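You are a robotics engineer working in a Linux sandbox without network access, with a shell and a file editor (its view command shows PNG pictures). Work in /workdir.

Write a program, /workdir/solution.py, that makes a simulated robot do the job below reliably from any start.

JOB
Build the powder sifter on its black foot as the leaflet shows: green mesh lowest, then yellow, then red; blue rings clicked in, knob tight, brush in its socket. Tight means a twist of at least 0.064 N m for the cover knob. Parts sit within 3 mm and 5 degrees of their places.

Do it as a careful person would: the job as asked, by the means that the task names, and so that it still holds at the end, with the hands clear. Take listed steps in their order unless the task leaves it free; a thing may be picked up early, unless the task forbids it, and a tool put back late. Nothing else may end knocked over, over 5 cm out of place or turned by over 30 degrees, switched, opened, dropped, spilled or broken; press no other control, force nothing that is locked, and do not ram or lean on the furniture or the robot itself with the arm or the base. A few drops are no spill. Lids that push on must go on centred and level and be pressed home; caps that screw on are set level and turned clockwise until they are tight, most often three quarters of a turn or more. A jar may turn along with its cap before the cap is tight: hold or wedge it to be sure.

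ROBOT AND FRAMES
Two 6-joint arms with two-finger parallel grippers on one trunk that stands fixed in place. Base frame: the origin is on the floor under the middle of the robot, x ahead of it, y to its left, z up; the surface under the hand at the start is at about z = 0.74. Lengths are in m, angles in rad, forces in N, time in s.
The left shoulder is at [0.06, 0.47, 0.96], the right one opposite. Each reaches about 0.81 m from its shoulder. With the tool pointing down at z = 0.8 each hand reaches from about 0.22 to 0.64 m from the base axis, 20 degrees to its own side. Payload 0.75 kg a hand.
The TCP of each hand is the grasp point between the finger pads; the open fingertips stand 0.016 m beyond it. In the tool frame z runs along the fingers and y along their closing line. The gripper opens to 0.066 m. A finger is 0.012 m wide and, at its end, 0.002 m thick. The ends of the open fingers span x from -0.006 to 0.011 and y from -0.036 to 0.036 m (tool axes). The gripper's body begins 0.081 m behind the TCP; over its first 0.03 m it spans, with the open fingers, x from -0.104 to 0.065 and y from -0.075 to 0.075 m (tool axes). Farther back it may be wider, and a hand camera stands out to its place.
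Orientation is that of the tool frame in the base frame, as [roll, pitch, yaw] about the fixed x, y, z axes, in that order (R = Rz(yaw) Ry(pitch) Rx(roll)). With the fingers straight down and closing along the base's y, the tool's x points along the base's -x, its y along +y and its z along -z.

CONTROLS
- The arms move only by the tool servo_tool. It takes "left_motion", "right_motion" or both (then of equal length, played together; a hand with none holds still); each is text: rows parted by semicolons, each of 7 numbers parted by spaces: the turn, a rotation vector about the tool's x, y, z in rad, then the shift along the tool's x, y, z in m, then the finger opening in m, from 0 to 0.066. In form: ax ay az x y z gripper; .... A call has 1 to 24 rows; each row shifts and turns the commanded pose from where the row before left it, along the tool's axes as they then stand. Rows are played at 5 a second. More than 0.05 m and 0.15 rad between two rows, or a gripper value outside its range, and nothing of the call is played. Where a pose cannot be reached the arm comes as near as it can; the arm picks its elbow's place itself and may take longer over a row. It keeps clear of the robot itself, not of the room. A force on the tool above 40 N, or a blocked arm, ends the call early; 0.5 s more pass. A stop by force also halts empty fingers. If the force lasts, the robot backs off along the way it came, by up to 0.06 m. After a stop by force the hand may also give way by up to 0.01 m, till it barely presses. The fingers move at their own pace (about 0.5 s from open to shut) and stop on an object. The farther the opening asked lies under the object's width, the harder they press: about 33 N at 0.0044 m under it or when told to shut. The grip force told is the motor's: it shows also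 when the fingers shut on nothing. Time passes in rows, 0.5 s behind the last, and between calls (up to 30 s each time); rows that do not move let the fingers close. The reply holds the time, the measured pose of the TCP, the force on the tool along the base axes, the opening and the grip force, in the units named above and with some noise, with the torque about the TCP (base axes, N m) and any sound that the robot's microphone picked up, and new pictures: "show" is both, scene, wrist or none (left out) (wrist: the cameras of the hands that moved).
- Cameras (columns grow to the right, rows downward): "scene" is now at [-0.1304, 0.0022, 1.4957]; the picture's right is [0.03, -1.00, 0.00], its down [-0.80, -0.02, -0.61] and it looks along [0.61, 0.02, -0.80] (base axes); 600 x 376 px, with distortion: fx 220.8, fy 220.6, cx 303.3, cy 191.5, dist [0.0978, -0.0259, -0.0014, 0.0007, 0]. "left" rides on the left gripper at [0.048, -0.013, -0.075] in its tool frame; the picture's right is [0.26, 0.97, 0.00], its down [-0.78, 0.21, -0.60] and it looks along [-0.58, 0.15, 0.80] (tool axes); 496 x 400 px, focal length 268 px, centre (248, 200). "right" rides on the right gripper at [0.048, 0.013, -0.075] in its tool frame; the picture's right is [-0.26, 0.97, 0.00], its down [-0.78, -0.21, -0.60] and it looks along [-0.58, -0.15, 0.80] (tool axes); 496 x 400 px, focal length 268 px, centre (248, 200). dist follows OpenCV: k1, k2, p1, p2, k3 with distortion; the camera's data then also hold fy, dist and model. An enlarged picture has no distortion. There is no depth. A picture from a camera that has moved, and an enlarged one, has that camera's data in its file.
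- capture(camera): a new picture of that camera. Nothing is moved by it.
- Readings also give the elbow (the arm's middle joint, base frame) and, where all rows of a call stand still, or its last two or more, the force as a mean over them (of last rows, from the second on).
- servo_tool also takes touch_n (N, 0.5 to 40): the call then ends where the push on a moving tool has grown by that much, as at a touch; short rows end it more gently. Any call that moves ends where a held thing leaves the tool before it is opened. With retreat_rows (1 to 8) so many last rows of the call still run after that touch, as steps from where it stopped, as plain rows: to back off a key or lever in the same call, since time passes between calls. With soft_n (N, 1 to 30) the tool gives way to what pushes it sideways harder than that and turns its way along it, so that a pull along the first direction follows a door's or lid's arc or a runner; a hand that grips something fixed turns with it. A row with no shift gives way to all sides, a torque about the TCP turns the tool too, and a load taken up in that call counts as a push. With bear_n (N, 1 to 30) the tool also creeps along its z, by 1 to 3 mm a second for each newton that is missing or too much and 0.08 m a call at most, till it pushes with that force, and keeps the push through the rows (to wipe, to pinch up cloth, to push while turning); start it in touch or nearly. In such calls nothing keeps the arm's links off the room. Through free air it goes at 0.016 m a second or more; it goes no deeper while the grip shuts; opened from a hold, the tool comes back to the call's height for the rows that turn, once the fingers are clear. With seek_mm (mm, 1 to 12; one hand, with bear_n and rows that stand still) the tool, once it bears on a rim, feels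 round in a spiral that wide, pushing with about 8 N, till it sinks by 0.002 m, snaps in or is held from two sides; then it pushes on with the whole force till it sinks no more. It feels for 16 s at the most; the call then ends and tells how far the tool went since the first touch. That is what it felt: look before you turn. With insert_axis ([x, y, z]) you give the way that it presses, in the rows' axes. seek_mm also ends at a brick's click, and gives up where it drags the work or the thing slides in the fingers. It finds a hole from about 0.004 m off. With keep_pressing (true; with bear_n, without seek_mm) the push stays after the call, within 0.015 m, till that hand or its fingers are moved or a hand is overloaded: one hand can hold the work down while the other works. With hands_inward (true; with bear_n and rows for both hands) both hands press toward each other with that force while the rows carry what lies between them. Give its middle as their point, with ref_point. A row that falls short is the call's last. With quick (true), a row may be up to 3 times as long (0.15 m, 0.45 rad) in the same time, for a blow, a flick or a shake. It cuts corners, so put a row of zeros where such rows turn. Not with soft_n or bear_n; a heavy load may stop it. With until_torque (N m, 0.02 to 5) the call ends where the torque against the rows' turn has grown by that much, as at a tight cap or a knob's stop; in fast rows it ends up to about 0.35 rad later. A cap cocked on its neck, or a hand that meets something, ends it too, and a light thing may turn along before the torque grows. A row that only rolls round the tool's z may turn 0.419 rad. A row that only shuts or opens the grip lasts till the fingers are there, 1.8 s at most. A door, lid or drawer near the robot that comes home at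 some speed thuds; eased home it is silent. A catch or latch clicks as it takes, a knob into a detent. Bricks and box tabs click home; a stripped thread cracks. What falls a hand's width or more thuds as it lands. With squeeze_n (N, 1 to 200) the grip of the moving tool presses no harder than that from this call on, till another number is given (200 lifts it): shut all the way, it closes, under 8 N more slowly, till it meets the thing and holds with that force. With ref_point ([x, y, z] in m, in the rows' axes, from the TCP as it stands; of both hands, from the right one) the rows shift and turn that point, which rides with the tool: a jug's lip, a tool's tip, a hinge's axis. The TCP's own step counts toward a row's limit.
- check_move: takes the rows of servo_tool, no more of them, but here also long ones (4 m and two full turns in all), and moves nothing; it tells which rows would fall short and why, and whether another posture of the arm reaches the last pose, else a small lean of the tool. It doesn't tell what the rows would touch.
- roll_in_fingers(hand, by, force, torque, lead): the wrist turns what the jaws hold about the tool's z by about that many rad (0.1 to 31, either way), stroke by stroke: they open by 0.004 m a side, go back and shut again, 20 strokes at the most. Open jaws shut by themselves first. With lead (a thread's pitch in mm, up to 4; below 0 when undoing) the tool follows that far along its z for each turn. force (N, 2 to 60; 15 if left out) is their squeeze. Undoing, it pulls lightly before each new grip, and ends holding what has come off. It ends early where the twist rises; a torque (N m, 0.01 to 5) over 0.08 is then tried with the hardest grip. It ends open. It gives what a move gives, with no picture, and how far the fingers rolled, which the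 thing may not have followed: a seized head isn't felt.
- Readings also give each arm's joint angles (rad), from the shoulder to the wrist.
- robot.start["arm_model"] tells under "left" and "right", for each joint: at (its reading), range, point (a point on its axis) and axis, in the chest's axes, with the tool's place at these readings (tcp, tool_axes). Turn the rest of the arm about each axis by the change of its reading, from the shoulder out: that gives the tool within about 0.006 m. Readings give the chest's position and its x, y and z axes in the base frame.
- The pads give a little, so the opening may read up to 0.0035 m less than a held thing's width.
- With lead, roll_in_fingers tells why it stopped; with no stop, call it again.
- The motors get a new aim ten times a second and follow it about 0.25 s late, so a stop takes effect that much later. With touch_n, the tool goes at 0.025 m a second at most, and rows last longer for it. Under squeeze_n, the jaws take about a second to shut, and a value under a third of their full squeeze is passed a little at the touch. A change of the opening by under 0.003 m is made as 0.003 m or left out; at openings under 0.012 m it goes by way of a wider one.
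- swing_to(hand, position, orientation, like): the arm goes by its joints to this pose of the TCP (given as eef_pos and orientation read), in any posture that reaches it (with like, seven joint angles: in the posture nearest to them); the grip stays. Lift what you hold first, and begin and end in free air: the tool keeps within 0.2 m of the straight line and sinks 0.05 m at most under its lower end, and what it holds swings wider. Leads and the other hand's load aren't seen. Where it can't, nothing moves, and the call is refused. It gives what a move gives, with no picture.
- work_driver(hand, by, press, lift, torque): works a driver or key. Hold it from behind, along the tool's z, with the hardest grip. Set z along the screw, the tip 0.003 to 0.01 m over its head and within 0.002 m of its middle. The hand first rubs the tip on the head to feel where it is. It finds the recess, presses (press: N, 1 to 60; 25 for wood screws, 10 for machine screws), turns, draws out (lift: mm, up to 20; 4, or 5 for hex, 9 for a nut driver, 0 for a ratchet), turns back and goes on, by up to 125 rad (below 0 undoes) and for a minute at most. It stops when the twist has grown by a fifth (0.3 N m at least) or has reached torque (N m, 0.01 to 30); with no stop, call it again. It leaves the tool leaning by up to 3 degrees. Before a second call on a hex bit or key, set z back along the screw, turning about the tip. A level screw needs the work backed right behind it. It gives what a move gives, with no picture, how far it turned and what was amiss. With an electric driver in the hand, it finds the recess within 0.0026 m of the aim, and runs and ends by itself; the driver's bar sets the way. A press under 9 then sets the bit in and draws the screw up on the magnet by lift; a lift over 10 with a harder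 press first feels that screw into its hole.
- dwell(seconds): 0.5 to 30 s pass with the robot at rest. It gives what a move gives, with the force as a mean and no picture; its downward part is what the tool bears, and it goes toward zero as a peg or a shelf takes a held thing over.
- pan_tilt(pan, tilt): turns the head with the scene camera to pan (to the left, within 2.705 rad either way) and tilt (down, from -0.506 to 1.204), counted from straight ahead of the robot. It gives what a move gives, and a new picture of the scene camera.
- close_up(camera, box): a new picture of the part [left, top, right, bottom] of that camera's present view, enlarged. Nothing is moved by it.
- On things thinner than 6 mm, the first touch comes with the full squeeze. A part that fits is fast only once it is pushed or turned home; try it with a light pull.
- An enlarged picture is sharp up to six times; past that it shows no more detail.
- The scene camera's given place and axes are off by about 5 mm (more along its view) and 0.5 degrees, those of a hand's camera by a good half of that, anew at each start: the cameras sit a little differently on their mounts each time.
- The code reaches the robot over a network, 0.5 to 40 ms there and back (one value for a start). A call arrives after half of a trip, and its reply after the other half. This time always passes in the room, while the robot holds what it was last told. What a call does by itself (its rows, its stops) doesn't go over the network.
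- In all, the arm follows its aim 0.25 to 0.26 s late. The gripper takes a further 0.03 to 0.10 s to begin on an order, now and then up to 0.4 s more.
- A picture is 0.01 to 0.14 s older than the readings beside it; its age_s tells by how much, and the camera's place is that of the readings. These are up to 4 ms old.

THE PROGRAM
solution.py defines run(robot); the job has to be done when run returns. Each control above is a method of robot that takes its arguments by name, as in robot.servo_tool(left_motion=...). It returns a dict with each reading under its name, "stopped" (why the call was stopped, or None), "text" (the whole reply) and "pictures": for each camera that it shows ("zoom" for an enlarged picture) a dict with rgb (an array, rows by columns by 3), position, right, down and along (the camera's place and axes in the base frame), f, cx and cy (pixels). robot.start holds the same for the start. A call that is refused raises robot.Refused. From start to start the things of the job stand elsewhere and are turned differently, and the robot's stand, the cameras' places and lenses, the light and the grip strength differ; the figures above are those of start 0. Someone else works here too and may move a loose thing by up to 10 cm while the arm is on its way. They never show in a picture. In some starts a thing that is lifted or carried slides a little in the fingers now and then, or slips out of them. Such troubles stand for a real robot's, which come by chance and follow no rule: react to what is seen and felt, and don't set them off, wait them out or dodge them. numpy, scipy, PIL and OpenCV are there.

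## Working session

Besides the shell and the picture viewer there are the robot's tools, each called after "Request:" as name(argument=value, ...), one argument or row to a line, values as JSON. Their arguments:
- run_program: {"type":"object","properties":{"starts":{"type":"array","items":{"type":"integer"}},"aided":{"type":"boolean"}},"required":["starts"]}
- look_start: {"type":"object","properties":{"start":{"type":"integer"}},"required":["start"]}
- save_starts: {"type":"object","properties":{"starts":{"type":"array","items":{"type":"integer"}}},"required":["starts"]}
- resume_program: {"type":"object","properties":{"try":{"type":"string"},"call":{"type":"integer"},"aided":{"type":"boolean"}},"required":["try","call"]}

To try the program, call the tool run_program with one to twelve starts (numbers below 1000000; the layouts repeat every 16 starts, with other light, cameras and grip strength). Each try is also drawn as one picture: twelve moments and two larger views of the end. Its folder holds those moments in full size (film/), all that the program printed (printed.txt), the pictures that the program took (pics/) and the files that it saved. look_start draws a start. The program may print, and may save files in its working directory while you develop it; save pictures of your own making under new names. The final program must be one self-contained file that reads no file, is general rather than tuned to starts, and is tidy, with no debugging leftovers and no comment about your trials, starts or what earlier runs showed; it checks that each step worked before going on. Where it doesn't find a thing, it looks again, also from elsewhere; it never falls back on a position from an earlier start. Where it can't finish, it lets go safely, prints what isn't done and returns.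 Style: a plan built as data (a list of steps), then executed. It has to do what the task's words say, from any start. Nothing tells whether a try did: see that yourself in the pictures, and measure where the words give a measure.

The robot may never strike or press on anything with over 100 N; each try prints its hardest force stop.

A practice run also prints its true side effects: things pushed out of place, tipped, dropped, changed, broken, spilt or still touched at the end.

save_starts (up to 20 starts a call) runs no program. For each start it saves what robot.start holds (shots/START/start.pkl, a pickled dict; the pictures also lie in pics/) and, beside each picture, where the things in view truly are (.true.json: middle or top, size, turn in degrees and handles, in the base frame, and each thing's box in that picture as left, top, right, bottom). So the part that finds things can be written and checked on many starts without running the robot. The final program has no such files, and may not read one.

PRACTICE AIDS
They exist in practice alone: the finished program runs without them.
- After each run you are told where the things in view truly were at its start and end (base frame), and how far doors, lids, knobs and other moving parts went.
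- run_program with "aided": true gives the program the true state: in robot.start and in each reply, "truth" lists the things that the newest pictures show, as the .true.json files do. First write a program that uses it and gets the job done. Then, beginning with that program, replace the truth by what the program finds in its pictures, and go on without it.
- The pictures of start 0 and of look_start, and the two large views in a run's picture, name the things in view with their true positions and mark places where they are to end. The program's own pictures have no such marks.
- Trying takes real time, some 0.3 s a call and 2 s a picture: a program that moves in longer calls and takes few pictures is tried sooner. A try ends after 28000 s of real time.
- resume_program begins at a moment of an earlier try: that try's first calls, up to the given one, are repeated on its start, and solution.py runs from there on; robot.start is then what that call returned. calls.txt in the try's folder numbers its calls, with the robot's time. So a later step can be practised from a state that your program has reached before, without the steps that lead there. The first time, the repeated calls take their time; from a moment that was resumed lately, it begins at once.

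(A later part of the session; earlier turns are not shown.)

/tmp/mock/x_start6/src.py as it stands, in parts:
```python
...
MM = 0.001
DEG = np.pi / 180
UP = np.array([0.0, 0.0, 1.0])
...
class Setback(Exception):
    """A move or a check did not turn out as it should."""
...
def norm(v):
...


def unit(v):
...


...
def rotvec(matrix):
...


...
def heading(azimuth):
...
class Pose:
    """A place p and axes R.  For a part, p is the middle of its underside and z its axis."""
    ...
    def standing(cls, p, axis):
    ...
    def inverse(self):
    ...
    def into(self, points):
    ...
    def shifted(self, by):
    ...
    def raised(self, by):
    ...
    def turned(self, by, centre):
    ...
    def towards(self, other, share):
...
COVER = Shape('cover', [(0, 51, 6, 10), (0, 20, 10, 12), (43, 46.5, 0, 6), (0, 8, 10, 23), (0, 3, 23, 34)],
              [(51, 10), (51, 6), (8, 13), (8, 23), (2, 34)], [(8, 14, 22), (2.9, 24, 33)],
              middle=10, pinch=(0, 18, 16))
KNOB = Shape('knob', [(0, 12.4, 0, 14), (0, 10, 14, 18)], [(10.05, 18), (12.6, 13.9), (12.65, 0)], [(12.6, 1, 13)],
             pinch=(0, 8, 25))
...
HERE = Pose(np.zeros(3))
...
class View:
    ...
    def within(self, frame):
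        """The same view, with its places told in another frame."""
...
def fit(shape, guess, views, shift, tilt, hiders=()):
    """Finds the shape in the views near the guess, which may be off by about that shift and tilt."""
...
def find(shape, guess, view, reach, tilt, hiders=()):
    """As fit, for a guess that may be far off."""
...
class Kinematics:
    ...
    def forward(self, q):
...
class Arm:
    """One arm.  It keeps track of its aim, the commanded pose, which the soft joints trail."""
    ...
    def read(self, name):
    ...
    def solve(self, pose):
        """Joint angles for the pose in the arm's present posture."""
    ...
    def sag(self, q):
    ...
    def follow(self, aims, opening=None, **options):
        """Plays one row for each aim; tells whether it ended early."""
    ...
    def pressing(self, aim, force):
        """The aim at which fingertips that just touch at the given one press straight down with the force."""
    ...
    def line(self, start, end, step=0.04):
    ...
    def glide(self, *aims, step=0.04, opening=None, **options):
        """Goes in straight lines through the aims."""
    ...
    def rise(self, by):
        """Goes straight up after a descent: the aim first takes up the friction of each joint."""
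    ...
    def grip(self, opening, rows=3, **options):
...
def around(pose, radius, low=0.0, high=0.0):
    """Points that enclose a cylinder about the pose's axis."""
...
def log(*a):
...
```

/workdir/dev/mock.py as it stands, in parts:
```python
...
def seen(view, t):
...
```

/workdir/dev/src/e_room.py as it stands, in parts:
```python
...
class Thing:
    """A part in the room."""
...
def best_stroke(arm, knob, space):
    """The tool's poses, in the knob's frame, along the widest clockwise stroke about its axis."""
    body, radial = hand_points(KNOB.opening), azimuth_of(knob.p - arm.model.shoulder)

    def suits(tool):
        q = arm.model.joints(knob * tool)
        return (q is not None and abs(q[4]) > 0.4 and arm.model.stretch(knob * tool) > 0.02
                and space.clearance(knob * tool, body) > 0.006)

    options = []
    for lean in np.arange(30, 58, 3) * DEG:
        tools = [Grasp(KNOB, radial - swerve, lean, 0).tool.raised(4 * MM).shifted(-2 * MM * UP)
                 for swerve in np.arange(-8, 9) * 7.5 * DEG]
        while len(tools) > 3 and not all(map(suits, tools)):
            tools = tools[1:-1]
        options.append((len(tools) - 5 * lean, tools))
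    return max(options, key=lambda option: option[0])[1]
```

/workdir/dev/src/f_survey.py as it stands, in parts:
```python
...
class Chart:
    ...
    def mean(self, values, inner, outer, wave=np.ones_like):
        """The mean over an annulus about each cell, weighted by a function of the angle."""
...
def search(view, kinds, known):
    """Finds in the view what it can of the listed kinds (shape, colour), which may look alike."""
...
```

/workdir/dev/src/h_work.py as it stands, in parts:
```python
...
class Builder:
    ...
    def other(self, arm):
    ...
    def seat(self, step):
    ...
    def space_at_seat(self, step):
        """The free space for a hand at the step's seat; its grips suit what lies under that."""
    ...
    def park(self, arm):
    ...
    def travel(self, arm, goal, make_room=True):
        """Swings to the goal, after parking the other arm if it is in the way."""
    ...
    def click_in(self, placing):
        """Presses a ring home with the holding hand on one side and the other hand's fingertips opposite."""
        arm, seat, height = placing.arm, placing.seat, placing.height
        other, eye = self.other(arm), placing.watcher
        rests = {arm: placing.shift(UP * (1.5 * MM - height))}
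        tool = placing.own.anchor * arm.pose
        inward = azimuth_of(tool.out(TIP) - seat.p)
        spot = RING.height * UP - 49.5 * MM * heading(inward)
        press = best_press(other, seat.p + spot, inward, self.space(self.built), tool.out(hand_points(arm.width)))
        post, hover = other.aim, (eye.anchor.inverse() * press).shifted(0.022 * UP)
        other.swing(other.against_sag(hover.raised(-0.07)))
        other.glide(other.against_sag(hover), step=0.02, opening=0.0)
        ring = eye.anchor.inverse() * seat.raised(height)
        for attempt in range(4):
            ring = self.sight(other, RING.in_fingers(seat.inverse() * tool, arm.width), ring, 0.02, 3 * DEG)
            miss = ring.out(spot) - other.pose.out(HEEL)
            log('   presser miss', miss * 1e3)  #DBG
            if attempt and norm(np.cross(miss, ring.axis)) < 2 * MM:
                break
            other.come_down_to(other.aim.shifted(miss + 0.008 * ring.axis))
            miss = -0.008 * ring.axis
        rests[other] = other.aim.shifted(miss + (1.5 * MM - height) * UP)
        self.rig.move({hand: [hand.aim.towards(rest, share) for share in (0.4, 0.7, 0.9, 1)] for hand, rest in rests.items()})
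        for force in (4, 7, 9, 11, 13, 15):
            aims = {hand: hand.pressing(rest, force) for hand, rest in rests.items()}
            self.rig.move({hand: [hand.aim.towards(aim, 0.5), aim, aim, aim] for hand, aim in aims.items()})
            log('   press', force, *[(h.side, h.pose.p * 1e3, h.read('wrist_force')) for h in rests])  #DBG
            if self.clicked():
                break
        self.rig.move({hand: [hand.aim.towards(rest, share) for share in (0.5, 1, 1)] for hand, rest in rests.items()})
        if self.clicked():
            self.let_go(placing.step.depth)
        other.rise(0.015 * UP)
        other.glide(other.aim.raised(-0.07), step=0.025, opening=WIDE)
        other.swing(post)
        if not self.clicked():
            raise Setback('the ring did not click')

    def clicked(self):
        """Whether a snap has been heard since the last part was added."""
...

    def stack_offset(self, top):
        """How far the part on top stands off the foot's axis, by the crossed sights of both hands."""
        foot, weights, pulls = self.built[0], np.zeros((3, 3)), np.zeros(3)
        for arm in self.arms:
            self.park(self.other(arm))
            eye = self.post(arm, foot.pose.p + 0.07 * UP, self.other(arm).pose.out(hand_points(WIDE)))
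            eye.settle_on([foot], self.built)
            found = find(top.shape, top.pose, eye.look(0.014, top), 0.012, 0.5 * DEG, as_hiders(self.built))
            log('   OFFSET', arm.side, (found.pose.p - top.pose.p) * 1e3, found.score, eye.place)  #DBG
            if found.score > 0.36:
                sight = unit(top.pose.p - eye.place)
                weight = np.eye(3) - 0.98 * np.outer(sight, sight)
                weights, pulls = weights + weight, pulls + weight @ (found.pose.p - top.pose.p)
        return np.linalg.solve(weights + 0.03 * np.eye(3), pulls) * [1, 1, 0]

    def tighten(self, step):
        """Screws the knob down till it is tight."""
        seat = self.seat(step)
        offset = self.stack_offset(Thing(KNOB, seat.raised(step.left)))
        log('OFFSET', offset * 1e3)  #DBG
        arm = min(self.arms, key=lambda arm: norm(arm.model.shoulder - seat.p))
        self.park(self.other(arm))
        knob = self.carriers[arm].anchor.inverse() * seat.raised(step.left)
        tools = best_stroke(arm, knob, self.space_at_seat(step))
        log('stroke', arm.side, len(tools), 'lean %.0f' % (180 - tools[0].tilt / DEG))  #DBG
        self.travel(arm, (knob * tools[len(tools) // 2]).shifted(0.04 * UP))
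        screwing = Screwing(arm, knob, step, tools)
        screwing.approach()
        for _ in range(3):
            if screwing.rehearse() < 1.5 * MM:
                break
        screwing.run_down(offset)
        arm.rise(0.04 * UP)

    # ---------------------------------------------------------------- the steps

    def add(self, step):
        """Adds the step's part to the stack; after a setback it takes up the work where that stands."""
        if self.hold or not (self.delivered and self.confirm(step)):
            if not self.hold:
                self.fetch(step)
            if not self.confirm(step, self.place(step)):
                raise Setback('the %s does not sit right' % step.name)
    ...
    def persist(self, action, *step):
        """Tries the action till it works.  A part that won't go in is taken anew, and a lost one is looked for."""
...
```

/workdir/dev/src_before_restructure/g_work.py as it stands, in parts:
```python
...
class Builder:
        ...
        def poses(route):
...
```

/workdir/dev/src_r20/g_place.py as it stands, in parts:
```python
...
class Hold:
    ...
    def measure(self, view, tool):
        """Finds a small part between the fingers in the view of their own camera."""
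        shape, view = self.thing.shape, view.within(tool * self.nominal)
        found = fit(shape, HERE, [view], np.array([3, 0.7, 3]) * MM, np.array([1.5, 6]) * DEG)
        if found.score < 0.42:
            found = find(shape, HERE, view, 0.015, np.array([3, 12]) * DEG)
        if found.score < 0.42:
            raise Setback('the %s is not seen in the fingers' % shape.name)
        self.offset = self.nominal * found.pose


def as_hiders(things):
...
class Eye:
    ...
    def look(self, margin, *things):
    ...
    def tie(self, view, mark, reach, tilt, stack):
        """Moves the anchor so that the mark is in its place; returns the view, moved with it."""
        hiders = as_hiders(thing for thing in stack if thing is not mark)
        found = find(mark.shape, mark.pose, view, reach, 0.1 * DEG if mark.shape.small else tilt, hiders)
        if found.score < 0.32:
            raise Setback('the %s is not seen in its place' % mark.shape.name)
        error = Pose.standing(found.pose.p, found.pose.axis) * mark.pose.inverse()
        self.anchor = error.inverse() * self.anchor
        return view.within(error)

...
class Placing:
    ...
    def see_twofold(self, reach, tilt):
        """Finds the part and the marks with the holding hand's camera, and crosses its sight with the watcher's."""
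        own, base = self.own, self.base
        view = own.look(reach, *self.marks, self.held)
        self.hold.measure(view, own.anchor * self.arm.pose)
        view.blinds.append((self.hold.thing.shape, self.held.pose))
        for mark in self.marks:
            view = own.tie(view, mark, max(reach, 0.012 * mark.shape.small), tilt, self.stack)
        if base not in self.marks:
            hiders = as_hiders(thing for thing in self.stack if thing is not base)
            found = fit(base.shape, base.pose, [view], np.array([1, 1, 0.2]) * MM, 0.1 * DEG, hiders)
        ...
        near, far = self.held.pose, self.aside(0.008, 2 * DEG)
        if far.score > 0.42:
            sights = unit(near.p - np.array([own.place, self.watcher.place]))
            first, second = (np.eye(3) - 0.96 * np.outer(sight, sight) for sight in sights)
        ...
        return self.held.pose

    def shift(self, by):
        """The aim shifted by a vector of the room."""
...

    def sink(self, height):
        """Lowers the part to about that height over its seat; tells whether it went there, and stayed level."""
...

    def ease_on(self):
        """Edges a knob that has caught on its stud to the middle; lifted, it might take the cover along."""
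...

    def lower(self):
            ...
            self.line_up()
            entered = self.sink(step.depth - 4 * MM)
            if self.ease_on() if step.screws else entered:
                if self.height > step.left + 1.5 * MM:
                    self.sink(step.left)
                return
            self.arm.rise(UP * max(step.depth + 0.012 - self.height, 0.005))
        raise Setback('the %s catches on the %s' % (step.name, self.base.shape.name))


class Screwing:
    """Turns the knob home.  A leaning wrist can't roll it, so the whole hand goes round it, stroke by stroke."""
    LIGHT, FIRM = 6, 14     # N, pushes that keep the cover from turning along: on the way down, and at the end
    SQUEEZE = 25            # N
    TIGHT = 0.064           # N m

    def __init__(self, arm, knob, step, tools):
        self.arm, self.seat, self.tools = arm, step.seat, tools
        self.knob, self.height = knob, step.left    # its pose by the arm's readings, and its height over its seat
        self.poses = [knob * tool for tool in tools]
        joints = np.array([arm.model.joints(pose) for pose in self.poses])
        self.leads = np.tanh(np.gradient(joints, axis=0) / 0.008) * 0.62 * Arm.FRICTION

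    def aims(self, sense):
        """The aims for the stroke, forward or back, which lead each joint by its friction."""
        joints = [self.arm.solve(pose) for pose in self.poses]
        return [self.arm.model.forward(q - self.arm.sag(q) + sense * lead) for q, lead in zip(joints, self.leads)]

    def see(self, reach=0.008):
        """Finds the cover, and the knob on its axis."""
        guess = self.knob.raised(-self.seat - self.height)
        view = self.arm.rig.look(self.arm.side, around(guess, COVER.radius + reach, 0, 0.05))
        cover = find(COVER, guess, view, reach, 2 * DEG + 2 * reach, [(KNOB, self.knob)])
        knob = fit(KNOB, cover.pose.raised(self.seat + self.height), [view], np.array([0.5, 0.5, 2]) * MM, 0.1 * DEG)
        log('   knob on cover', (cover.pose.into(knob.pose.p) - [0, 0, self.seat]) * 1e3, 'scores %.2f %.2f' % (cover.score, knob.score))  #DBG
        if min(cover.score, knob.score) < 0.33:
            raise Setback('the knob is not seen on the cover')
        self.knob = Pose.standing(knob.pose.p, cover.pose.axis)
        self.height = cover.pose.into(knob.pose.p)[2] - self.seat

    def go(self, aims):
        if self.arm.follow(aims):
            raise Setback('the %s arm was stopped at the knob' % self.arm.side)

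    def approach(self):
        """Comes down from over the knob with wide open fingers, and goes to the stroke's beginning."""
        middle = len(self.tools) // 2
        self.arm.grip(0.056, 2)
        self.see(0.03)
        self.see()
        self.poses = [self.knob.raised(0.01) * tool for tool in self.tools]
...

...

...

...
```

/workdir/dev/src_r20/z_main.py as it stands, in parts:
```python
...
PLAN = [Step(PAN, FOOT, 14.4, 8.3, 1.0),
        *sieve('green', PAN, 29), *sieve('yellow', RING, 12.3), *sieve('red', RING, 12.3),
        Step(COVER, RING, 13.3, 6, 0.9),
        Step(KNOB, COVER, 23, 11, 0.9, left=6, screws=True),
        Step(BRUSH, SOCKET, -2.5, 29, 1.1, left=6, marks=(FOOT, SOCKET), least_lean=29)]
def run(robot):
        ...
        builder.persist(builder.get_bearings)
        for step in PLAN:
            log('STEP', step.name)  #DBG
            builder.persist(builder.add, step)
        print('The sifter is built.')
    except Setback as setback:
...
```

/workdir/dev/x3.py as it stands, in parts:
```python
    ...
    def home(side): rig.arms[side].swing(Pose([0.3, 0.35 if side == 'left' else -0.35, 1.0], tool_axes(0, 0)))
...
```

```bash
cd /workdir/dev; for r in $(cd ../runs; ls -d 021_start*); do python t30.py $r 2>/dev/null; done; cat /workdir/runs/021_start203/printed.txt | head; grep -e STROKE -e turned -e station -e 'stroke' /workdir/runs/021_start203/log.txt | cut -c1-200 | tail -32
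```

```text
021_start200 n 39 twist 0.11 sd 0.03 max 0.21 w 24.1 lag [-5. -1. -3.] drift [ 1.1 -0.4]
      h0.38 t0.11 w25 d1,-2 | h0.27 t0.15 w24 d2,-2 | h0.20 t0.26 w24 d-0,-1 | h0.18 t0.29 w24 d0,-0 | h0.21 t0.29 w24 d2,1 | h0.23 t0.30 w24 d1,-0 | h0.16 t0.32 w24 d0,0
021_start201 n 21 twist 0.11 sd 0.02 max 0.15 w 24.6 lag [-0. -2. -1.] drift [-1.8 -0.6]
      h0.19 t0.12 w25 d-3,-1 | h0.12 t0.26 w25 d-0,-0 | h0.05 t0.27 w23 d-2,-3 | h0.10 t0.26 w23 d-2,-2 | h0.08 t0.30 w24 d0,1
021_start202 n 20 twist 0.14 sd 0.04 max 0.17 w 24.5 lag [-0.  4. -1.] drift [ 0.2 -0.6]
      h0.38 t0.14 w24 d-1,-0 | h0.07 t0.15 w24 d-1,-0 | h0.08 t0.34 w24 d0,-2 | h0.05 t0.31 w24 d0,-1 | h0.08 t0.28 w24 d-0,-0 | h0.04 t0.27 w24 d-1,1
021_start203 n 18 twist 0.11 sd 0.02 max 0.17 w 24.4 lag [-2.  0. -1.] drift [3.7 0.3]
      h0.15 t0.10 w25 d4,-0 | h0.09 t0.27 w23 d1,1 | h0.09 t0.29 w23 d2,-1 | h0.12 t0.28 w23 d2,1 | h0.17 t0.27 w23 d4,-0 | h0.10 t0.28 w23 d2,-3 | h0.06 t0.28 w23 d2,2 | h0.06 t0.30 w23 d6,-0
021_start204 n 21 twist 0.10 sd 0.03 max 0.16 w 24.4 lag [ 0. -1. -6.] drift [-1.2  0.9]
      h0.13 t0.11 w23 d-1,-1 | h0.00 t0.29 w23 d-1,-2 | h0.09 t0.28 w23 d0,0 | h0.05 t0.27 w23 d-1,1
021_start205 n 25 twist 0.16 sd 0.03 max 0.22 w 24.1 lag [-7.  1. -3.] drift [-0.7 -0.8]
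      h0.37 t0.14 w23 d-0,-0 | h0.14 t0.33 w24 d-1,1
021_start206 n 21 twist 0.07 sd 0.02 max 0.12 w 24.3 lag [ 0.  5. -4.] drift [-2.6 -0.3]
      h0.00 t0.24 w23 d-3,-0 | h0.00 t0.27 w23 d-3,-2 | h-0.04 t0.24 w23 d-4,-1 | h0.01 t0.25 w23 d-3,-2 | h-0.02 t0.30 w23 d-5,-1 | h-0.02 t0.26 w23 d-4,1 | h-0.07 t0.24 w23 d-5,-1 | h-0.01 t0.28 w24 d-4,-1 | h-0.06 t0.34 w23 d-6,0
021_start208 n 17 twist 0.10 sd 0.03 max 0.17 w 24.8 lag [-2.  0. -1.] drift [ 2.3 -0.2]
      h0.22 t0.06 w23 d3,0 | h0.03 t0.10 w25 d2,-1 | h-0.17 t0.31 w23 d1,2 | h-0.09 t0.26 w23 d0,0 | h-0.13 t0.29 w23 d-0,-0
021_start209 n 26 twist 0.16 sd 0.03 max 0.23 w 24.4 lag [-5.  0. -1.] drift [ 0.6 -3.1]
      h0.22 t0.15 w23 d1,-2 | h0.20 t0.13 w25 d1,-5 | h0.17 t0.30 w23 d-0,-6 | h0.17 t0.15 w24 d-1,-6 | h0.13 t0.22 w25 d-1,-7 | h0.13 t0.28 w24 d0,-5 | h0.15 t0.24 w24 d1,-6 | h0.22 t0.30 w24 d-0,-5 | h0.12 t0.26 w23 d-0,-7
021_start213 n 18 twist 0.10 sd 0.02 max 0.14 w 24.1 lag [ 1. -2.  1.] drift [-0.   1.1]
      h-0.09 t0.10 w24 d0,-0 | h-0.04 t0.27 w23 d1,1 | h0.06 t0.28 w23 d0,-1 | h-0.05 t0.25 w23 d1,-1
021_start214 n 21 twist 0.11 sd 0.03 max 0.16 w 24.3 lag [ 2. -2. -0.] drift [ 1. -0.]
      h0.16 t0.18 w23 d1,0 | h0.06 t0.28 w23 d-2,-1 | h0.10 t0.28 w23 d-0,2 | h0.04 t0.29 w24 d2,1 | h0.10 t0.28 w24 d1,-1 | h0.04 t0.32 w24 d-1,-2 | h0.04 t0.28 w23 d0,1
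021_start215 n 24 twist 0.11 sd 0.02 max 0.16 w 24.3 lag [-4. -0. -6.] drift [0.1 0.6]
      h0.28 t0.06 w25 d-0,1 | h0.14 t0.31 w23 d-1,-0 | h0.14 t0.28 w24 d-2,-1 | h0.15 t0.22 w25 d-0,1 | h0.11 t0.29 w23 d-1,-2 | h0.14 t0.24 w24 d-2,1 | h0.12 t0.24 w23 d-3,-2 | h0.15 t0.25 w23 d-1,2 | h0.15 t0.26 w24 d1,4
The sifter is built.
[858 996s]    turned w 25.0 twist 0.103 [ 0.13 -0.15  0.1 ] [ -8.7 -11.5   1.3] lag [-1.748  -0.2503 -1.5283] [ 0.4093  0.7042 -0.5459]
[862 1001s] STROKE 11 push 6 height 2.65 twist 0.103 drift [ 0.7666  0.2848 -0.    ] trim [-4.      2.7469  0.    ]
[865 1007s]    turned w 23.4 twist 0.119 [ 0.14 -0.03  0.12] [-9.6 -9.7  2.1] lag [-0.0668  0.2203 -0.778 ] [ 0.4951  0.6835 -0.4865]
[869 1013s] STROKE 12 push 6 height 2.32 twist 0.119 drift [ 2.2125  0.9685 -0.    ] trim [-4.      2.6472  0.    ]
[872 1019s]    turned w 25.0 twist 0.105 [ 0.13 -0.19  0.1 ] [-8.2 -9.2  2.9] lag [-1.4497 -0.1395 -0.2644] [ 0.3977  0.6409 -0.3455]
[876 1024s] STROKE 13 push 6 height 1.92 twist 0.105 drift [ 2.7658 -0.0636 -0.    ] trim [-4.      2.3082  0.    ]
[879 1030s]    turned w 23.7 twist 0.109 [ 0.11 -0.03  0.11] [ -9.1 -10.1   2.5] lag [-1.7899  0.4684 -0.2675] [ 0.6286  0.4227 -0.2023]
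[883 1036s] STROKE 14 push 6 height 1.72 twist 0.109 drift [ 3.0047  0.738  -0.    ] trim [-4.      2.3305  0.    ]
[886 1042s]    turned w 25.0 twist 0.122 [ 0.1  -0.12  0.12] [-8.3 -9.3  2.7] lag [-2.4285  0.7628 -0.3133] [ 0.7335  0.5078 -0.0597]
[890 1048s] STROKE 15 push 6 height 1.35 twist 0.122 drift [ 3.3653  0.5208 -0.    ] trim [-4.      2.0722  0.    ]
[893 1054s]    turned w 23.7 twist 0.091 [ 0.12 -0.08  0.09] [ -9.6 -10.4   1. ] lag [-3.4004  0.3799 -1.2054] [0.5772 0.733  0.0266]
[897 1059s] STROKE 16 push 6 height 0.98 twist 0.091 drift [ 3.4769 -0.458  -0.    ] trim [-4.      1.8899  0.    ]
[900 1065s]    turned w 25.0 twist 0.161 [ 0.16 -0.12  0.16] [ -9.9 -10.5   0.6] lag [-2.302   0.3449 -0.2191] [ 0.7104  0.5966 -0.1166]
[904 1071s] STROKE 17 push 6 height 0.75 twist 0.161 drift [ 3.5332 -0.1602 -0.    ] trim [-4.      2.0502  0.    ]
[907 1076s]    turned w 23.4 twist 0.113 [ 0.1  -0.15  0.11] [-8.1 -9.2  1.9] lag [-4.0328  3.1353 -0.517 ] [0.8408 0.887  0.1136]
[911 1082s] STROKE 18 push 6 height 0.48 twist 0.113 drift [ 3.7221  0.3103 -0.    ] trim [-4.      2.1062  0.    ]
[914 1088s]    turned w 25.0 twist 0.102 [ 0.11 -0.12  0.1 ] [-6.2 -7.6 10.8] lag [-3.8407 -0.2086 -0.7666] [ 1.0687  1.2496 -0.4635]
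[918 1093s] STROKE 19 push 14 height 0.15 twist 0.102 drift [ 3.8342 -0.3606 -0.    ] trim [-4.      1.9976  0.    ]
[921 1099s]    turned w 23.4 twist 0.270 [ 0.18 -0.11  0.27] [-5.6 -6.8  9.5] lag [-5.8379  3.6484 -1.167 ] [1.1693 1.4647 0.74  ]
[925 1105s] STROKE 20 push 14 height 0.09 twist 0.270 drift [ 1.2383  0.6036 -0.    ] trim [-4.      2.1238  0.    ]
[928 1111s]    turned w 23.0 twist 0.291 [ 0.16 -0.11  0.29] [-7.7 -7.7  7.4] lag [-3.8369  1.3908 -4.8319] [0.9459 1.8851 0.5445]
[932 1117s] STROKE 21 push 14 height 0.09 twist 0.291 drift [ 2.2199 -1.1431 -0.    ] trim [-4.      1.9126  0.    ]
[935 1122s]    turned w 23.4 twist 0.275 [ 0.22 -0.28  0.27] [-7.8 -8.3  7. ] lag [-4.905  3.929 -5.092] [0.9753 1.9259 0.3734]
[939 1128s] STROKE 22 push 14 height 0.12 twist 0.275 drift [ 2.001   0.8261 -0.    ] trim [-4.      2.3127  0.    ]
[942 1134s]    turned w 23.0 twist 0.272 [ 0.19 -0.18  0.27] [-7.  -8.2  7.7] lag [-4.5298  2.3349 -3.7194] [0.8635 1.8741 0.7164]
[946 1140s] STROKE 23 push 14 height 0.17 twist 0.272 drift [ 3.6397 -0.3074 -0.    ] trim [-4.      2.0235  0.    ]
[949 1146s]    turned w 23.4 twist 0.281 [ 0.25 -0.14  0.28] [-6.4 -9.1  6.8] lag [-4.7763  0.6046 -4.742 ] [0.7566 1.7208 0.2864]
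[953 1151s] STROKE 24 push 14 height 0.10 twist 0.281 drift [ 2.2983 -2.6019 -0.    ] trim [-4.      2.1311  0.    ]
[956 1157s]    turned w 23.4 twist 0.280 [ 0.22 -0.12  0.28] [-6.7 -8.5  8.2] lag [-3.8258  5.3986 -3.9204] [0.7553 1.7506 0.4589]
[960 1163s] STROKE 25 push 14 height 0.06 twist 0.280 drift [ 2.4865  1.8166 -0.    ] trim [-4.      3.0418  0.    ]
[963 1169s]    turned w 23.0 twist 0.304 [ 0.21 -0.22  0.3 ] [-5.9 -6.7  9.8] lag [-4.619   0.9966 -1.9983] [0.999  1.4143 0.6821]
[967 1174s] STROKE 26 push 14 height 0.06 twist 0.304 drift [ 5.5424 -0.0582 -0.    ] trim [-4.     2.406  0.   ]
```

```bash
cd /workdir/dev; cat > t34.py <<'E'
"""heights and tilts in the last looks before letting go"""
import sys,re,glob,numpy as np
from collections import defaultdict
D=defaultdict(list)
for f in sorted(glob.glob(f'/workdir/runs/{sys.argv[1]}_start*/log.txt')):
    step=None; g=[]
    for l in open(f):
        m=re.search(r'STEP (.*)',l)
        if m: step=m.group(1).split()[-1]; g=[]
        m=re.search(r'gap \[(.*?)\] tilt \[(.*?)\]',l)
        if m: a=np.array(m.group(1).split(),float); t=np.array(m.group(2).split(),float); g.append((-a[2],np.hypot(*t),np.hypot(*a[:2])))
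        if ('SEATED' in l or 'presser miss' in l) and g: D[step].append((f.split('/')[3][-3:],g)); g=[]
for s,v in D.items():
    last=np.array([g[-1] for _,g in v]); print(s,len(v),'looks %.1f'%np.mean([len(g) for _,g in v]),'h',np.percentile(last[:,0],[0,50,90,100]).round(1),'tilt',np.percentile(last[:,1],[50,90,100]).round(1),'lat',np.percentile(last[:,2],[50,90,100]).round(1))
    for n,g in sorted(v,key=lambda x:-x[1][-1][0])[:2]+sorted(v,key=lambda x:-x[1][-1][1])[:1]: print('     ',n,' '.join('%.1f/%.1f/%.1f'%x for x in g[-7:]))
E
python t34.py 021
```

```text
pan 12 looks 5.6 h [0.1 1.5 2.1 2.5] tilt [0.3 0.4 0.7] lat [0.9 1.3 1.7]
      201 61.9/9.3/8.9 23.9/0.6/3.6 12.7/0.2/1.4 11.9/0.3/0.5 2.5/0.4/1.7
      202 42.3/2.4/3.1 23.4/0.6/2.3 12.3/0.0/0.6 3.9/0.1/0.4 2.1/0.2/0.5
      206 38.9/2.6/5.9 18.9/0.4/1.7 15.3/0.5/1.0 6.6/0.6/1.4 5.1/0.7/1.3 0.6/0.7/0.8
frame 36 looks 6.1 h [-0.   1.4  2.5  2.9] tilt [0.3 0.5 0.7] lat [0.9 1.2 2. ]
      200 44.2/2.8/6.6 22.2/0.8/2.5 7.5/0.5/0.7 6.8/0.2/0.5 2.9/0.1/1.0
      203 45.0/0.3/4.1 21.3/1.0/4.6 11.9/0.3/1.0 2.8/0.3/0.7
      204 44.1/3.5/7.1 17.6/0.2/1.2 14.2/0.5/1.2 12.1/0.7/0.6 3.7/0.6/0.2 2.2/0.7/1.1
mesh 36 looks 6.9 h [-1.3  1.4  5.2 13. ] tilt [0.2 0.5 4. ] lat [1.  2.8 6.3]
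      202 52.2/2.1/4.7 25.8/0.6/3.2 14.4/0.4/0.8 7.9/0.7/1.7 13.0/0.2/5.5
      201 53.0/5.5/11.8 27.5/0.9/3.4 15.2/0.2/0.5 10.1/0.1/1.3 6.8/0.1/0.9 12.2/0.1/6.3
      200 26.0/0.1/4.9 16.4/0.3/2.2 16.0/0.1/0.6 10.8/0.5/2.2 10.0/1.1/3.2 8.4/3.1/2.6 7.8/4.0/3.0
ring 39 looks 5.7 h [0.4 3.1 3.8 4.3] tilt [0.3 0.7 3.4] lat [1.  1.3 3. ]
      200 39.1/7.0/6.0 20.2/0.0/0.8 6.5/0.7/3.0 4.9/2.5/3.2 4.7/2.9/3.1 4.3/3.4/3.0
      215 33.6/13.0/10.5 28.9/0.5/1.2 9.5/0.4/0.6 6.5/0.5/0.6 3.9/0.8/1.0
      200 39.1/7.0/6.0 20.2/0.0/0.8 6.5/0.7/3.0 4.9/2.5/3.2 4.7/2.9/3.1 4.3/3.4/3.0
sweeper 36 looks 6.0 h [3.1 6.5 7.5 9.3] tilt [ 0.6  2.2 12.2] lat [0.8 1.5 2. ]
      204 51.7/7.0/8.1 32.3/1.2/4.7 23.4/0.1/1.5 18.9/0.5/0.4 9.5/0.5/1.1 9.3/0.5/1.1
      201 63.5/4.6/11.6 33.6/1.7/3.6 19.3/0.2/0.3 17.1/0.8/2.0 11.6/4.4/1.2 8.1/4.0/1.5
      200 22.0/0.9/1.6 56.0/2.7/6.2 22.7/0.1/3.6 23.2/2.2/1.0 16.0/0.5/2.1 15.7/0.5/1.8 6.3/12.2/2.0
cover 12 looks 4.9 h [-0.2  1.8  2.9  3. ] tilt [0.3 0.6 0.7] lat [0.9 2.  2.2]
      204 40.5/3.5/12.0 20.6/0.8/4.7 10.4/0.1/1.2 6.1/0.5/1.3 12.1/0.1/0.7 3.0/0.1/0.4
      200 43.8/5.7/12.9 18.4/0.1/4.3 12.0/0.1/1.0 3.5/0.1/2.5 3.0/0.2/2.2
      201 43.2/5.7/11.4 19.8/0.6/2.3 12.2/0.5/1.2 10.8/0.8/1.0 2.0/0.7/1.2
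knob 12 looks 5.5 h [5.5 6.2 6.8 7. ] tilt [0.5 0.7 0.7] lat [0.9 1.7 1.9]
      204 48.9/2.0/3.0 24.2/0.3/1.4 15.2/0.1/0.3 7.0/0.5/1.0
      203 49.3/1.2/5.2 23.5/0.4/2.4 17.0/0.2/0.8 6.8/0.2/0.3
      206 52.0/3.0/5.6 22.7/0.2/1.7 16.2/0.3/4.4 15.7/0.2/1.9 12.5/0.5/3.1 20.2/0.5/1.3 6.4/0.7/0.6
brush 11 looks 6.7 h [ 2.9  6.2  8.9 24.3] tilt [ 3.   7.7 10.8] lat [2.2 5.  6.1]
      206 41.9/0.7/3.3 34.9/0.8/2.0 33.0/0.6/0.6 26.6/0.5/0.8 25.3/1.1/1.6 24.8/4.5/4.9 24.3/10.8/6.1
      202 46.9/3.0/10.0 30.9/1.5/1.9 31.5/1.4/1.5 32.9/1.6/0.7 26.2/1.6/1.5 26.0/1.5/1.6 8.9/7.7/5.0
      206 41.9/0.7/3.3 34.9/0.8/2.0 33.0/0.6/0.6 26.6/0.5/0.8 25.3/1.1/1.6 24.8/4.5/4.9 24.3/10.8/6.1
```

```bash
cd /workdir/dev; cp -r src src_r21; python - <<'E'
import re
p='src/g_place.py'; s=open(p).read()
def rep(a,b):
    global s
    assert s.count(a)==1,(s.count(a),a); s=s.replace(a,b)
rep('''        """Finds a small part between the fingers in the view of their own camera."""
        shape, view = self.thing.shape, view.within(tool * self.nominal)
        found = fit(shape, HERE, [view], np.array([3, 0.7, 3]) * MM, np.array([1.5, 6]) * DEG)
        if found.score < 0.42:
            found = find(shape, HERE, view, 0.015, np.array([3, 12]) * DEG)
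        if found.score < 0.42:
            raise Setback('the %s is not seen in the fingers' % shape.name)
        self.offset = self.nominal * found.pose
''','''        """Finds a small part between the fingers in the view of their own camera; returns the fit's score."""
        shape, view = self.thing.shape, view.within(tool * self.nominal)
        found = fit(shape, HERE, [view], np.array([3, 0.7, 3]) * MM, np.array([1.5, 6]) * DEG)
        if found.score < 0.42:
            slid = find(shape, HERE, view, 0.015, np.array([3, 12]) * DEG)
            found = slid if slid.score > found.score + 0.04 else found
        if found.score < 0.3:
            raise Setback('the %s is not seen in the fingers' % shape.name)
        self.offset = self.nominal * found.pose
        return found.score
''')
rep('''        error = Pose.standing(found.pose.p, found.pose.axis) * mark.pose.inverse()
''','''        sight = unit(mark.middle - view.pose.p) * mark.shape.small       # the distance of a small mark is unsure
        place = found.pose.p - sight * (sight @ (found.pose.p - mark.pose.p))
        error = Pose.standing(place, found.pose.axis) * mark.pose.inverse()
''')
rep('''        self.hold.measure(view, own.anchor * self.arm.pose)
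''','''        score = self.hold.measure(view, own.anchor * self.arm.pose)
''')
rep('''        if far.score > 0.42:
            sights''','''        if max(score, far.score) < 0.42:
            raise Setback('the %s is not seen well' % self.step.name)
        if far.score > 0.42:
            sights''')
a=s.index('    def sink(self, height):'); b=s.index('    def ease_on(self):')
s=s[:a]+'''    def sink(self):
        """Lowers the part by steps, as long as it follows and stays level; tells whether it has got well in."""
        step, entered, due = self.step, False, self.height
        for _ in range(5):
            down = min(self.height - step.left, 10 * MM)
            due -= down
            self.arm.glide(self.shift((self.seat.p - self.seen.p) * [0.5, 0.5, 0] - down * UP), step=0.003)
            self.see()
            level = self.seen.tilt < 1.8 * step.slant
            entered |= level and self.height < 0.7 * step.depth
            if self.height < step.left + 1.5 * MM or self.height > due + 3.5 * MM or not level:
                break
        return entered

'''+s[b:]
rep('''            entered = self.sink(step.depth - 4 * MM)
            if self.ease_on() if step.screws else entered:
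                if self.height > step.left + 1.5 * MM:
                    self.sink(step.left)
                return
''','''            if self.sink() or (step.screws and self.ease_on()):
                return
''')
a=s.index('class Screwing:')
s=s[:a]+'''class Screwing:
    """Turns the knob home.  A leaning wrist can't roll it, so the whole hand goes round it, stroke by stroke."""
    LIGHT, FIRM = 6, 14     # N, pushes that keep the cover from turning along: on the way down, and at the end
    SQUEEZE = 25            # N
    TIGHT = 0.085           # N m over the twist of the running knob
    CLEAR = 0.056           # opening of the fingers as they come and go

    def __init__(self, arm, knob, step, tools):
        self.arm, self.seat, self.tools = arm, step.seat, tools
        self.knob, self.height = knob, step.left    # its pose by the arm's readings, and its height over its seat
        self.home = None                            # where it would be if the stack stood true
        self.poses = [knob * tool for tool in tools]
        joints = np.array([arm.model.joints(pose) for pose in self.poses])
        self.leads = np.tanh(np.gradient(joints, axis=0) / 0.008) * 0.62 * Arm.FRICTION

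    @property
    def drift(self):
        return (self.knob.p - self.home) * [1, 1, 0]

    def aims(self, sense):
        """The aims for the stroke, forward or back, which lead each joint by its friction."""
        joints = [self.arm.solve(pose) for pose in self.poses]
        return [self.arm.model.forward(q - self.arm.sag(q) + sense * lead) for q, lead in zip(joints, self.leads)]

    def see(self, reach=0.008, heights=()):
        """Finds the cover, and the knob on its axis near the last height or one of these."""
        guess = self.knob.raised(-self.seat - self.height)
        view = self.arm.rig.look(self.arm.side, around(guess, COVER.radius + reach, 0, 0.05))
        cover = find(COVER, guess, view, reach, 2 * DEG + 2 * reach, [(KNOB, self.knob)])
        knob = max((fit(KNOB, cover.pose.raised(self.seat + height), [view], np.array([0.5, 0.5, 2]) * MM, 0.1 * DEG)
                    for height in (self.height, *heights)), key=lambda found: found.score)
        log('   knob on cover', (cover.pose.into(knob.pose.p) - [0, 0, self.seat]) * 1e3, 'scores %.2f %.2f' % (cover.score, knob.score))  #DBG
        if min(cover.score, knob.score) < 0.33:
            raise Setback('the knob is not seen on the cover')
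        self.knob = Pose.standing(knob.pose.p, cover.pose.axis)
        self.height = cover.pose.into(knob.pose.p)[2] - self.seat

    def go(self, aims):
        if self.arm.follow(aims):
            raise Setback('the %s arm was stopped at the knob' % self.arm.side)

    def pinch(self):
        self.arm.grip(0.0, 1, squeeze_n=self.SQUEEZE)
        if abs(self.arm.width - KNOB.thickness) > 5 * MM:
            raise Setback('the knob is not between the fingers')

    def release(self, opening=KNOB.opening):
        self.arm.grip(opening, 1, squeeze_n=200)

    def approach(self, offset):
        """Comes down to the knob, which stands off by that much, and sets the stroke about its true place."""
        middle = len(self.tools) // 2
        self.release(self.CLEAR)
        for reach in (0.03, 0.008):
            self.see(reach, (0, 3 * MM))
        self.poses = [self.knob.raised(0.01) * tool for tool in self.tools]
        self.arm.glide(self.aims(-1)[middle], step=0.012)
        self.go(self.aims(-1)[middle::-1])
        for _ in range(3):
            if self.rehearse() < 1.5 * MM:
                break
        self.home = self.knob.p - offset
        self.poses = [pose.shifted(-offset) for pose in self.poses]

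    def rehearse(self):
        """Goes through a stroke with open fingers, and corrects its poses by what is seen; returns the worst miss."""
        aims, stations = self.aims(1), range(1, len(self.tools))
        reached, knobs = [], []
        for index in stations:
            self.go([aims[index]])
            reached.append(self.arm.pose)
            if index % 3 == 1 or index == stations[-1]:
                self.see()
                knobs.append((index, *self.knob.p, *self.knob.axis))
        indices, *columns = np.transpose(knobs)
        worst = 0
        for index, pose in zip(stations, reached):
            knob = np.array([np.interp(index, indices, column) for column in columns])
            wanted = Pose.standing(knob[:3], knob[3:]) * self.tools[index]
            miss, twist = wanted.p - pose.p, rotvec(wanted.R @ pose.R.T) * [1, 1, 0]
            log('   station', index, 'K', knob[:3] * 1e3, knob[3:5] / DEG, 'miss', miss * 1e3, twist / DEG)  #DBG
            self.poses[index] = self.poses[index].turned(twist, self.poses[index].p).shifted(miss)
            worst = max(worst, norm(miss))
        self.poses[0] = self.poses[1] * self.tools[1].inverse() * self.tools[0]
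        self.go(self.aims(-1)[::-1])
        return worst

    def stroke(self, push, trim):
        """Grips, turns while pushing down and leaning by trim, lets go and looks; returns the twist that was read."""
        arm, aims, before = self.arm, self.aims(1), self.height
        pressed = [arm.pressing(aim.shifted(trim), push) for aim in aims]
        self.go(aims[:2])
        self.pinch()
        self.go([aims[1].towards(pressed[1], 0.6)] + pressed[2:])
        twist = arm.read('ft_torque') @ self.knob.axis
        log('   turned w %.1f' % (arm.width * 1e3), 'twist %.3f' % twist, arm.read('ft_torque'), arm.read('wrist_force'), 'lag', (arm.pose.p - (self.knob * self.tools[-1]).p) * 1e3, rotvec(arm.pose.R @ (self.knob * self.tools[-1]).R.T) / DEG)  #DBG
        self.go([aims[-1].shifted(trim)])
        self.release()
        self.see()
        self.poses = [pose.shifted(UP * (self.height - before)) for pose in self.poses]
        self.go(self.aims(-1)[::-1])
        return twist

    def run_down(self):
        """Strokes till the knob is down, sinks no more and has twice taken the full twist."""
        half_turn = int(np.ceil(np.pi / norm(rotvec(self.tools[2].R @ self.tools[-1].R.T))))       # in strokes
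        heights, pushes, twists, idle, trim = [self.height], [self.LIGHT], [], 0, np.zeros(3)
        for _ in range(24 * half_turn):
            twists.append(self.stroke(pushes[-1], trim))
            heights.append(self.height)
            log('STROKE', len(twists), 'push', pushes[-1], 'height %.2f twist %.3f' % (self.height * 1e3, twists[-1]), 'drift', self.drift * 1e3, 'trim', trim * 1e3)  #DBG
            trim = np.clip(trim - 0.35 * self.drift, -4 * MM, 4 * MM)
            sinks = len(twists) < half_turn or heights[-1 - half_turn] - self.height > 0.2 * MM
            down = self.height < 0.6 * MM
            idle += down and not sinks and self.LIGHT not in pushes[-half_turn:]
            tight = min(twists[-2:]) - np.percentile(twists, 40) > self.TIGHT and heights[-2] - self.height < 0.15 * MM
            if down and (tight or idle > 4):
                return
            pushes.append(self.LIGHT if sinks and not down else self.FIRM)
        raise Setback('the knob does not go down')

    def centre(self):
        """Takes the play out of the stack: fingers that shut on the knob move it along their closing line."""
        trim = np.zeros(3)
        for gain in (0.5, 0.8, 0.6, 0.6, 0.5):
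            trim = np.clip(trim - gain * self.drift, -3 * MM, 3 * MM)
            aims = [aim.shifted(trim) for aim in self.aims(1)]
            for part in (aims[:2], aims[2:]):
                self.go(part)
                self.pinch()
                self.release()
            self.see()
            log('CENTRE', 'drift', self.drift * 1e3, 'trim', trim * 1e3)  #DBG
            if norm(self.drift) < 0.7 * MM:
                break
            self.go(self.aims(-1)[::-1])

    def leave(self):
        self.release(self.CLEAR)
        self.arm.rise(0.04 * UP)
'''
open(p,'w').write(s)

p='src/h_work.py'; s=open(p).read()
a=s.index('    def tighten(self, step):'); b=s.index('    # ---------------------------------------------------------------- the steps')
s=s[:a]+'''    def reach_knob(self, step, offset):
        """Brings the nearer hand to the knob, ready for strokes about the place where that should be."""
        knob = self.seat(step).raised(step.left)
        arm = min(self.arms, key=lambda arm: norm(arm.model.shoulder - knob.p))
        self.park(self.other(arm))
        knob = self.carriers[arm].anchor.inverse() * knob
        tools = best_stroke(arm, knob, self.space_at_seat(step))
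        log('stroke', arm.side, len(tools), 'lean %.0f' % (180 - tools[0].tilt / DEG))  #DBG
        self.travel(arm, (knob * tools[len(tools) // 2]).raised(-0.04).shifted(0.02 * UP))
        screwing = Screwing(arm, knob, step, tools)
        screwing.approach(offset)
        return screwing

    def tighten(self, step):
        """Screws the knob down till it is tight, and leaves the stack upright."""
        screwing = self.reach_knob(step, self.stack_offset(self.seat(step).raised(0.5 * step.left)))
        screwing.run_down()
        screwing.centre()
        screwing.leave()

    def true_up(self, step):
        """Checks that the step's knob stands over the foot's middle, and centres it again if it doesn't."""
        for _ in range(3):
            offset = self.stack_offset(self.seat(step))
            if norm(offset) < 1.6 * MM:
                return
            screwing = self.reach_knob(step, offset)
            screwing.centre()
            screwing.leave()

'''+s[b:]
rep('''    def stack_offset(self, top):
        """How far the part on top stands off the foot's axis, by the crossed sights of both hands."""
        foot, weights, pulls = self.built[0], np.zeros((3, 3)), np.zeros(3)
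''','''    def stack_offset(self, place):
        """How far the knob stands off that place on the foot's axis, by the crossed sights of both hands."""
        foot, top = self.built[0], Thing(KNOB, place)
        hiders = as_hiders(thing for thing in self.built if thing.shape is not KNOB)
        weights, pulls = np.zeros((3, 3)), np.zeros(3)
''')
rep('''0.012, 0.5 * DEG, as_hiders(self.built))
''','''0.012, 0.5 * DEG, hiders)
''')
rep('''        return np.linalg.solve(weights + 0.03 * np.eye(3), pulls) * [1, 1, 0]
''','''        log('OFFSET', np.linalg.solve(weights + 0.03 * np.eye(3), pulls) * 1e3)  #DBG
        return np.linalg.solve(weights + 0.03 * np.eye(3), pulls) * [1, 1, 0]
''')
rep('49.5 * MM * heading(inward)','48 * MM * heading(inward)')
rep('''        for force in (4, 7, 9, 11, 13, 15):
''','''        level = other.pose.p[2]
        for force in (4, 7, 9, 11, 13, 15):
''')
rep('''            if self.clicked():
                break
        self.rig.move''','''            if self.clicked() or other.pose.p[2] < level - 9 * MM:
                break
        self.rig.move''')
open(p,'w').write(s)

p='src/e_room.py'; s=open(p).read()
rep('.tool.raised(4 * MM).shifted(-2 * MM * UP)','.tool.raised(8 * MM).shifted(-2 * MM * UP)')
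open(p,'w').write(s)
p='src/z_main.py'; s=open(p).read()
rep('''        print('The sifter is built.')''','''        for step in PLAN:
            if step.screws:
                builder.persist(builder.true_up, step)
        print('The sifter is built.')''')
open(p,'w').write(s)
E
for r in 200 203 209 214; do grep -e ' press ' -e 'did not click' -e 'presser miss' ../runs/021_start$r/log.txt | cut -c1-210 | head -30; echo; done | head -70
```

```text
[166 186s]    presser miss [  3.1698  -3.5987 -20.8204]
[168 190s]    presser miss [ -2.3207   3.6909 -11.3327]
[170 193s]    presser miss [ 0.772  -0.4599 -5.6705]
[172 196s]    press 4 ('right', array([605. , -63.6, 850.2]), array([-3.4, -3.1,  6.3])) ('left', array([566.5,  45.9, 863.3]), array([-10.8,   4.6,   7.3]))
[173 198s]    press 7 ('right', array([604.4, -64.5, 849.6]), array([-2.2, -2.1,  8.4])) ('left', array([566.5,  49.4, 857. ]), array([0.9, 0.1, 5.7]))
[174 199s]    press 9 ('right', array([604.4, -64.7, 849.1]), array([ 0.6, -0.7, 10.6])) ('left', array([565.6,  51.8, 846.9]), array([-0.2,  0.8,  3.1]))
[175 200s]    press 11 ('right', array([604.1, -64.7, 848.8]), array([-1.2, -0.3, 10.2])) ('left', array([563.2,  53.1, 840.3]), array([-8.2,  3.5,  3.4]))
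[176 201s]    press 13 ('right', array([604.1, -64.8, 848.7]), array([ 7.4,  5.6, 12.5])) ('left', array([562.6,  53.8, 837.8]), array([-2.3,  2.1,  3.6]))
[177 203s]    press 15 ('right', array([603.6, -65.1, 848.6]), array([ 0.8,  0.1, 13.9])) ('left', array([562. ,  54.7, 835.1]), array([0.8, 0.5, 3.6]))
[181 208s] SETBACK the ring did not click
[200 227s]    presser miss [  1.4589  -1.5554 -19.2244]
[202 230s]    presser miss [ -1.6256   2.4008 -13.1869]
[204 234s]    presser miss [ 0.1626 -0.3849 -6.592 ]
[206 237s]    press 4 ('right', array([605.9, -62.7, 850.7]), array([0.3, 0.8, 6.6])) ('left', array([567.9,  45. , 863.2]), array([-3. ,  0.3,  7.9]))
[207 238s]    press 7 ('right', array([605.6, -63.1, 849.8]), array([1.1, 1.4, 7.1])) ('left', array([568.4,  45.8, 861.8]), array([ 4.2, -1.3,  9.3]))
[391 439s]    presser miss [ -0.0083  -3.2899 -21.0539]
[393 443s]    presser miss [ -1.3441   3.7217 -14.4114]
[395 446s]    presser miss [ 0.6322 -0.9139 -4.5765]
[397 449s]    press 4 ('right', array([626.7, -53.2, 897.6]), array([-1.3, -0.6,  6.9])) ('left', array([549.2,  31.9, 904.3]), array([-2.8,  1.9,  7.2]))
[398 450s]    press 7 ('right', array([626.2, -53.7, 896.3]), array([4.4, 2.2, 8.3])) ('left', array([549.4,  32.3, 903.3]), array([-4. ,  1.9,  8.6]))
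[550 619s]    presser miss [  2.815   -2.5497 -16.5601]
[552 623s]    presser miss [ -4.2753   1.243  -12.4734]
[554 626s]    presser miss [-0.4725  0.2554 -7.7375]
[556 629s]    press 4 ('right', array([614.9, -60.1, 937.7]), array([-4.7, -2.8,  8.7])) ('left', array([552.8,  34.4, 952.3]), array([-2.9,  1.2,  7.5]))
[557 630s]    press 7 ('right', array([614.7, -60.3, 937.6]), array([-0.9,  0.3, 10.7])) ('left', array([551.7,  33.5, 951.9]), array([-2. ,  0.8, 11.3]))
[558 632s]    press 9 ('right', array([614. , -60.3, 937.5]), array([-4. , -2. , 12.2])) ('left', array([551.7,  33.5, 951.9]), array([ 2. , -2.4, 13.4]))
[559 633s]    press 11 ('right', array([613.9, -60.4, 937.4]), array([ 9.6,  6.9, 15.7])) ('left', array([551.4,  33.9, 951.8]), array([-3.5,  1.6, 14. ]))
[560 634s]    press 13 ('right', array([613.7, -60.6, 937.2]), array([ 8.6,  7.3, 17.7])) ('left', array([551.3,  33.9, 951.8]), array([ 2.5, -1.8, 15.4]))
[561 636s]    press 15 ('right', array([613.1, -60.8, 937.1]), array([ 7.5,  5.8, 17.8])) ('left', array([551.1,  34.2, 951.7]), array([ 1.3, -1.5, 16.2]))
[565 641s] SETBACK the ring did not click

[162 182s]    presser miss [  4.3555  -4.05   -15.1302]
[164 185s]    presser miss [ -2.1855   4.1389 -14.2325]
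[166 189s]    presser miss [-0.2937 -1.256  -6.9488]
[168 192s]    press 4 ('right', array([ 552. , -153.4,  852.8]), array([-3.4, -1.3,  5. ])) ('left', array([528.4, -51.4, 866. ]), array([-1.5,  2.1,  7.5]))
[169 193s]    press 7 ('right', array([ 552. , -153.1,  851.7]), array([-4.7, -1.5,  5.6])) ('left', array([528.3, -50.6, 864.9]), array([-5.2,  4.2, 10.9]))
[343 392s]    presser miss [  4.5285  -5.6061 -16.4081]
[345 396s]    presser miss [ -2.057    4.5884 -13.9393]
[347 399s]    presser miss [ 0.5601 -0.0198 -8.0783]
[349 402s]    press 4 ('right', array([ 568.8, -144.8,  895.4]), array([2.8, 1.4, 7.2])) ('left', array([513.2, -57.7, 906.6]), array([ 1.1, -0.4,  6.4]))
[350 403s]    press 7 ('right', array([ 568.6, -144.9,  894.4]), array([2.4, 1.7, 7.5])) ('left', array([513.3, -57.2, 905.4]), array([1.1, 0.5, 9.2]))
[546 635s]    presser miss [  5.2224  -5.5851 -16.5411]
[548 639s]    presser miss [ -4.8542   2.1713 -15.3562]
[550 642s]    presser miss [ 0.9185  0.4352 -8.6286]
[552 645s]    press 4 ('right', array([ 567. , -146.5,  935.9]), array([-1.5, -0.7,  5.2])) ('left', array([510.2, -60.2, 948.1]), array([-4.7,  3. ,  8.1]))
[553 647s]    press 7 ('right', array([ 566.9, -146.6,  935.8]), array([0.9, 0.3, 8.7])) ('left', array([510. , -60.5, 947.8]), array([ 1.1, -1.1, 10.2]))
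[554 648s]    press 9 ('right', array([ 566.2, -147.4,  934.9]), array([-2. , -1.8,  6.6])) ('left', array([510., -60., 947.]), array([-3.2,  3.5, 10.6]))

[163 185s]    presser miss [  8.8533  -0.9751 -17.253 ]
[165 189s]    presser miss [ -3.3594   3.077  -12.2617]
[167 192s]    presser miss [-0.0768  0.2406 -8.7625]
[169 195s]    press 4 ('right', array([566.9, -58.3, 846.5]), array([2.9, 3.2, 7.4])) ('left', array([515.6,  40.4, 868.2]), array([-1.7,  0. ,  9.5]))
[170 197s]    press 7 ('right', array([566.1, -58.4, 845.5]), array([-2.6, -1.7,  7.2])) ('left', array([515.5,  41.4, 867.4]), array([ 1.3, -0.5, 11.2]))
[316 368s]    presser miss [  7.2381  -2.3348 -22.6294]
[318 372s]    presser miss [ -4.302    1.6661 -15.1629]
[320 375s]    presser miss [-0.1581 -0.202  -8.0615]
[322 378s]    press 4 ('right', array([573.1, -51.2, 887.4]), array([2.6, 2.5, 7.3])) ('left', array([504.1,  31.9, 906.6]), array([-2.5,  2. ,  9.2]))
[323 380s]    press 7 ('right', array([572.5, -51.6, 886.5]), array([-6.9, -3.8,  6.4])) ('left', array([504. ,  31.8, 906.4]), array([ 2.8, -2.3, 11.3]))
[467 545s]    presser miss [  9.6158  -2.2386 -20.9014]
[469 549s]    presser miss [ -4.2747   0.3965 -14.6579]
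[471 552s]    presser miss [ 0.7214  0.4511 -8.0938]
[473 555s]    press 4 ('right', array([563.1, -56.9, 928.8]), array([1.4, 2. , 7.6])) ('left', array([508.2,  39.1, 950.4]), array([-4.3,  2.1,  7.6]))
[474 557s]    press 7 ('right', array([562.8, -56.8, 927.8]), array([ 6.8,  5.9, 11. ])) ('left', array([508.1,  39.6, 949.3]), array([-0.9, -0.1, 11. ]))

[163 189s]    presser miss [  7.9559  -1.2701 -18.3904]
[165 192s]    presser miss [ -1.9912   4.3556 -10.4629]
[167 196s]    presser miss [ -0.6859   0.927  -10.2726]
[169 199s]    press 4 ('right', array([514.7, -43.3, 852.7]), array([3.5, 1.7, 7.4])) ('left', array([463.6,  43. , 862.2]), array([ 0.1, -0.5,  8. ]))
[170 200s]    press 7 ('right', array([514.6, -43.4, 852.6]), array([2.2, 1. , 7.5])) ('left', array([463.8,  43.3, 861.7]), array([ 1.1, -1.6,  9. ]))
[171 202s]    press 9 ('right', array([513.6, -44.1, 851.5]), array([-4.8, -4.1,  6.9])) ('left', array([464.1,  44.3, 860.9]), array([ 2.4, -1.4, 10.8]))
```

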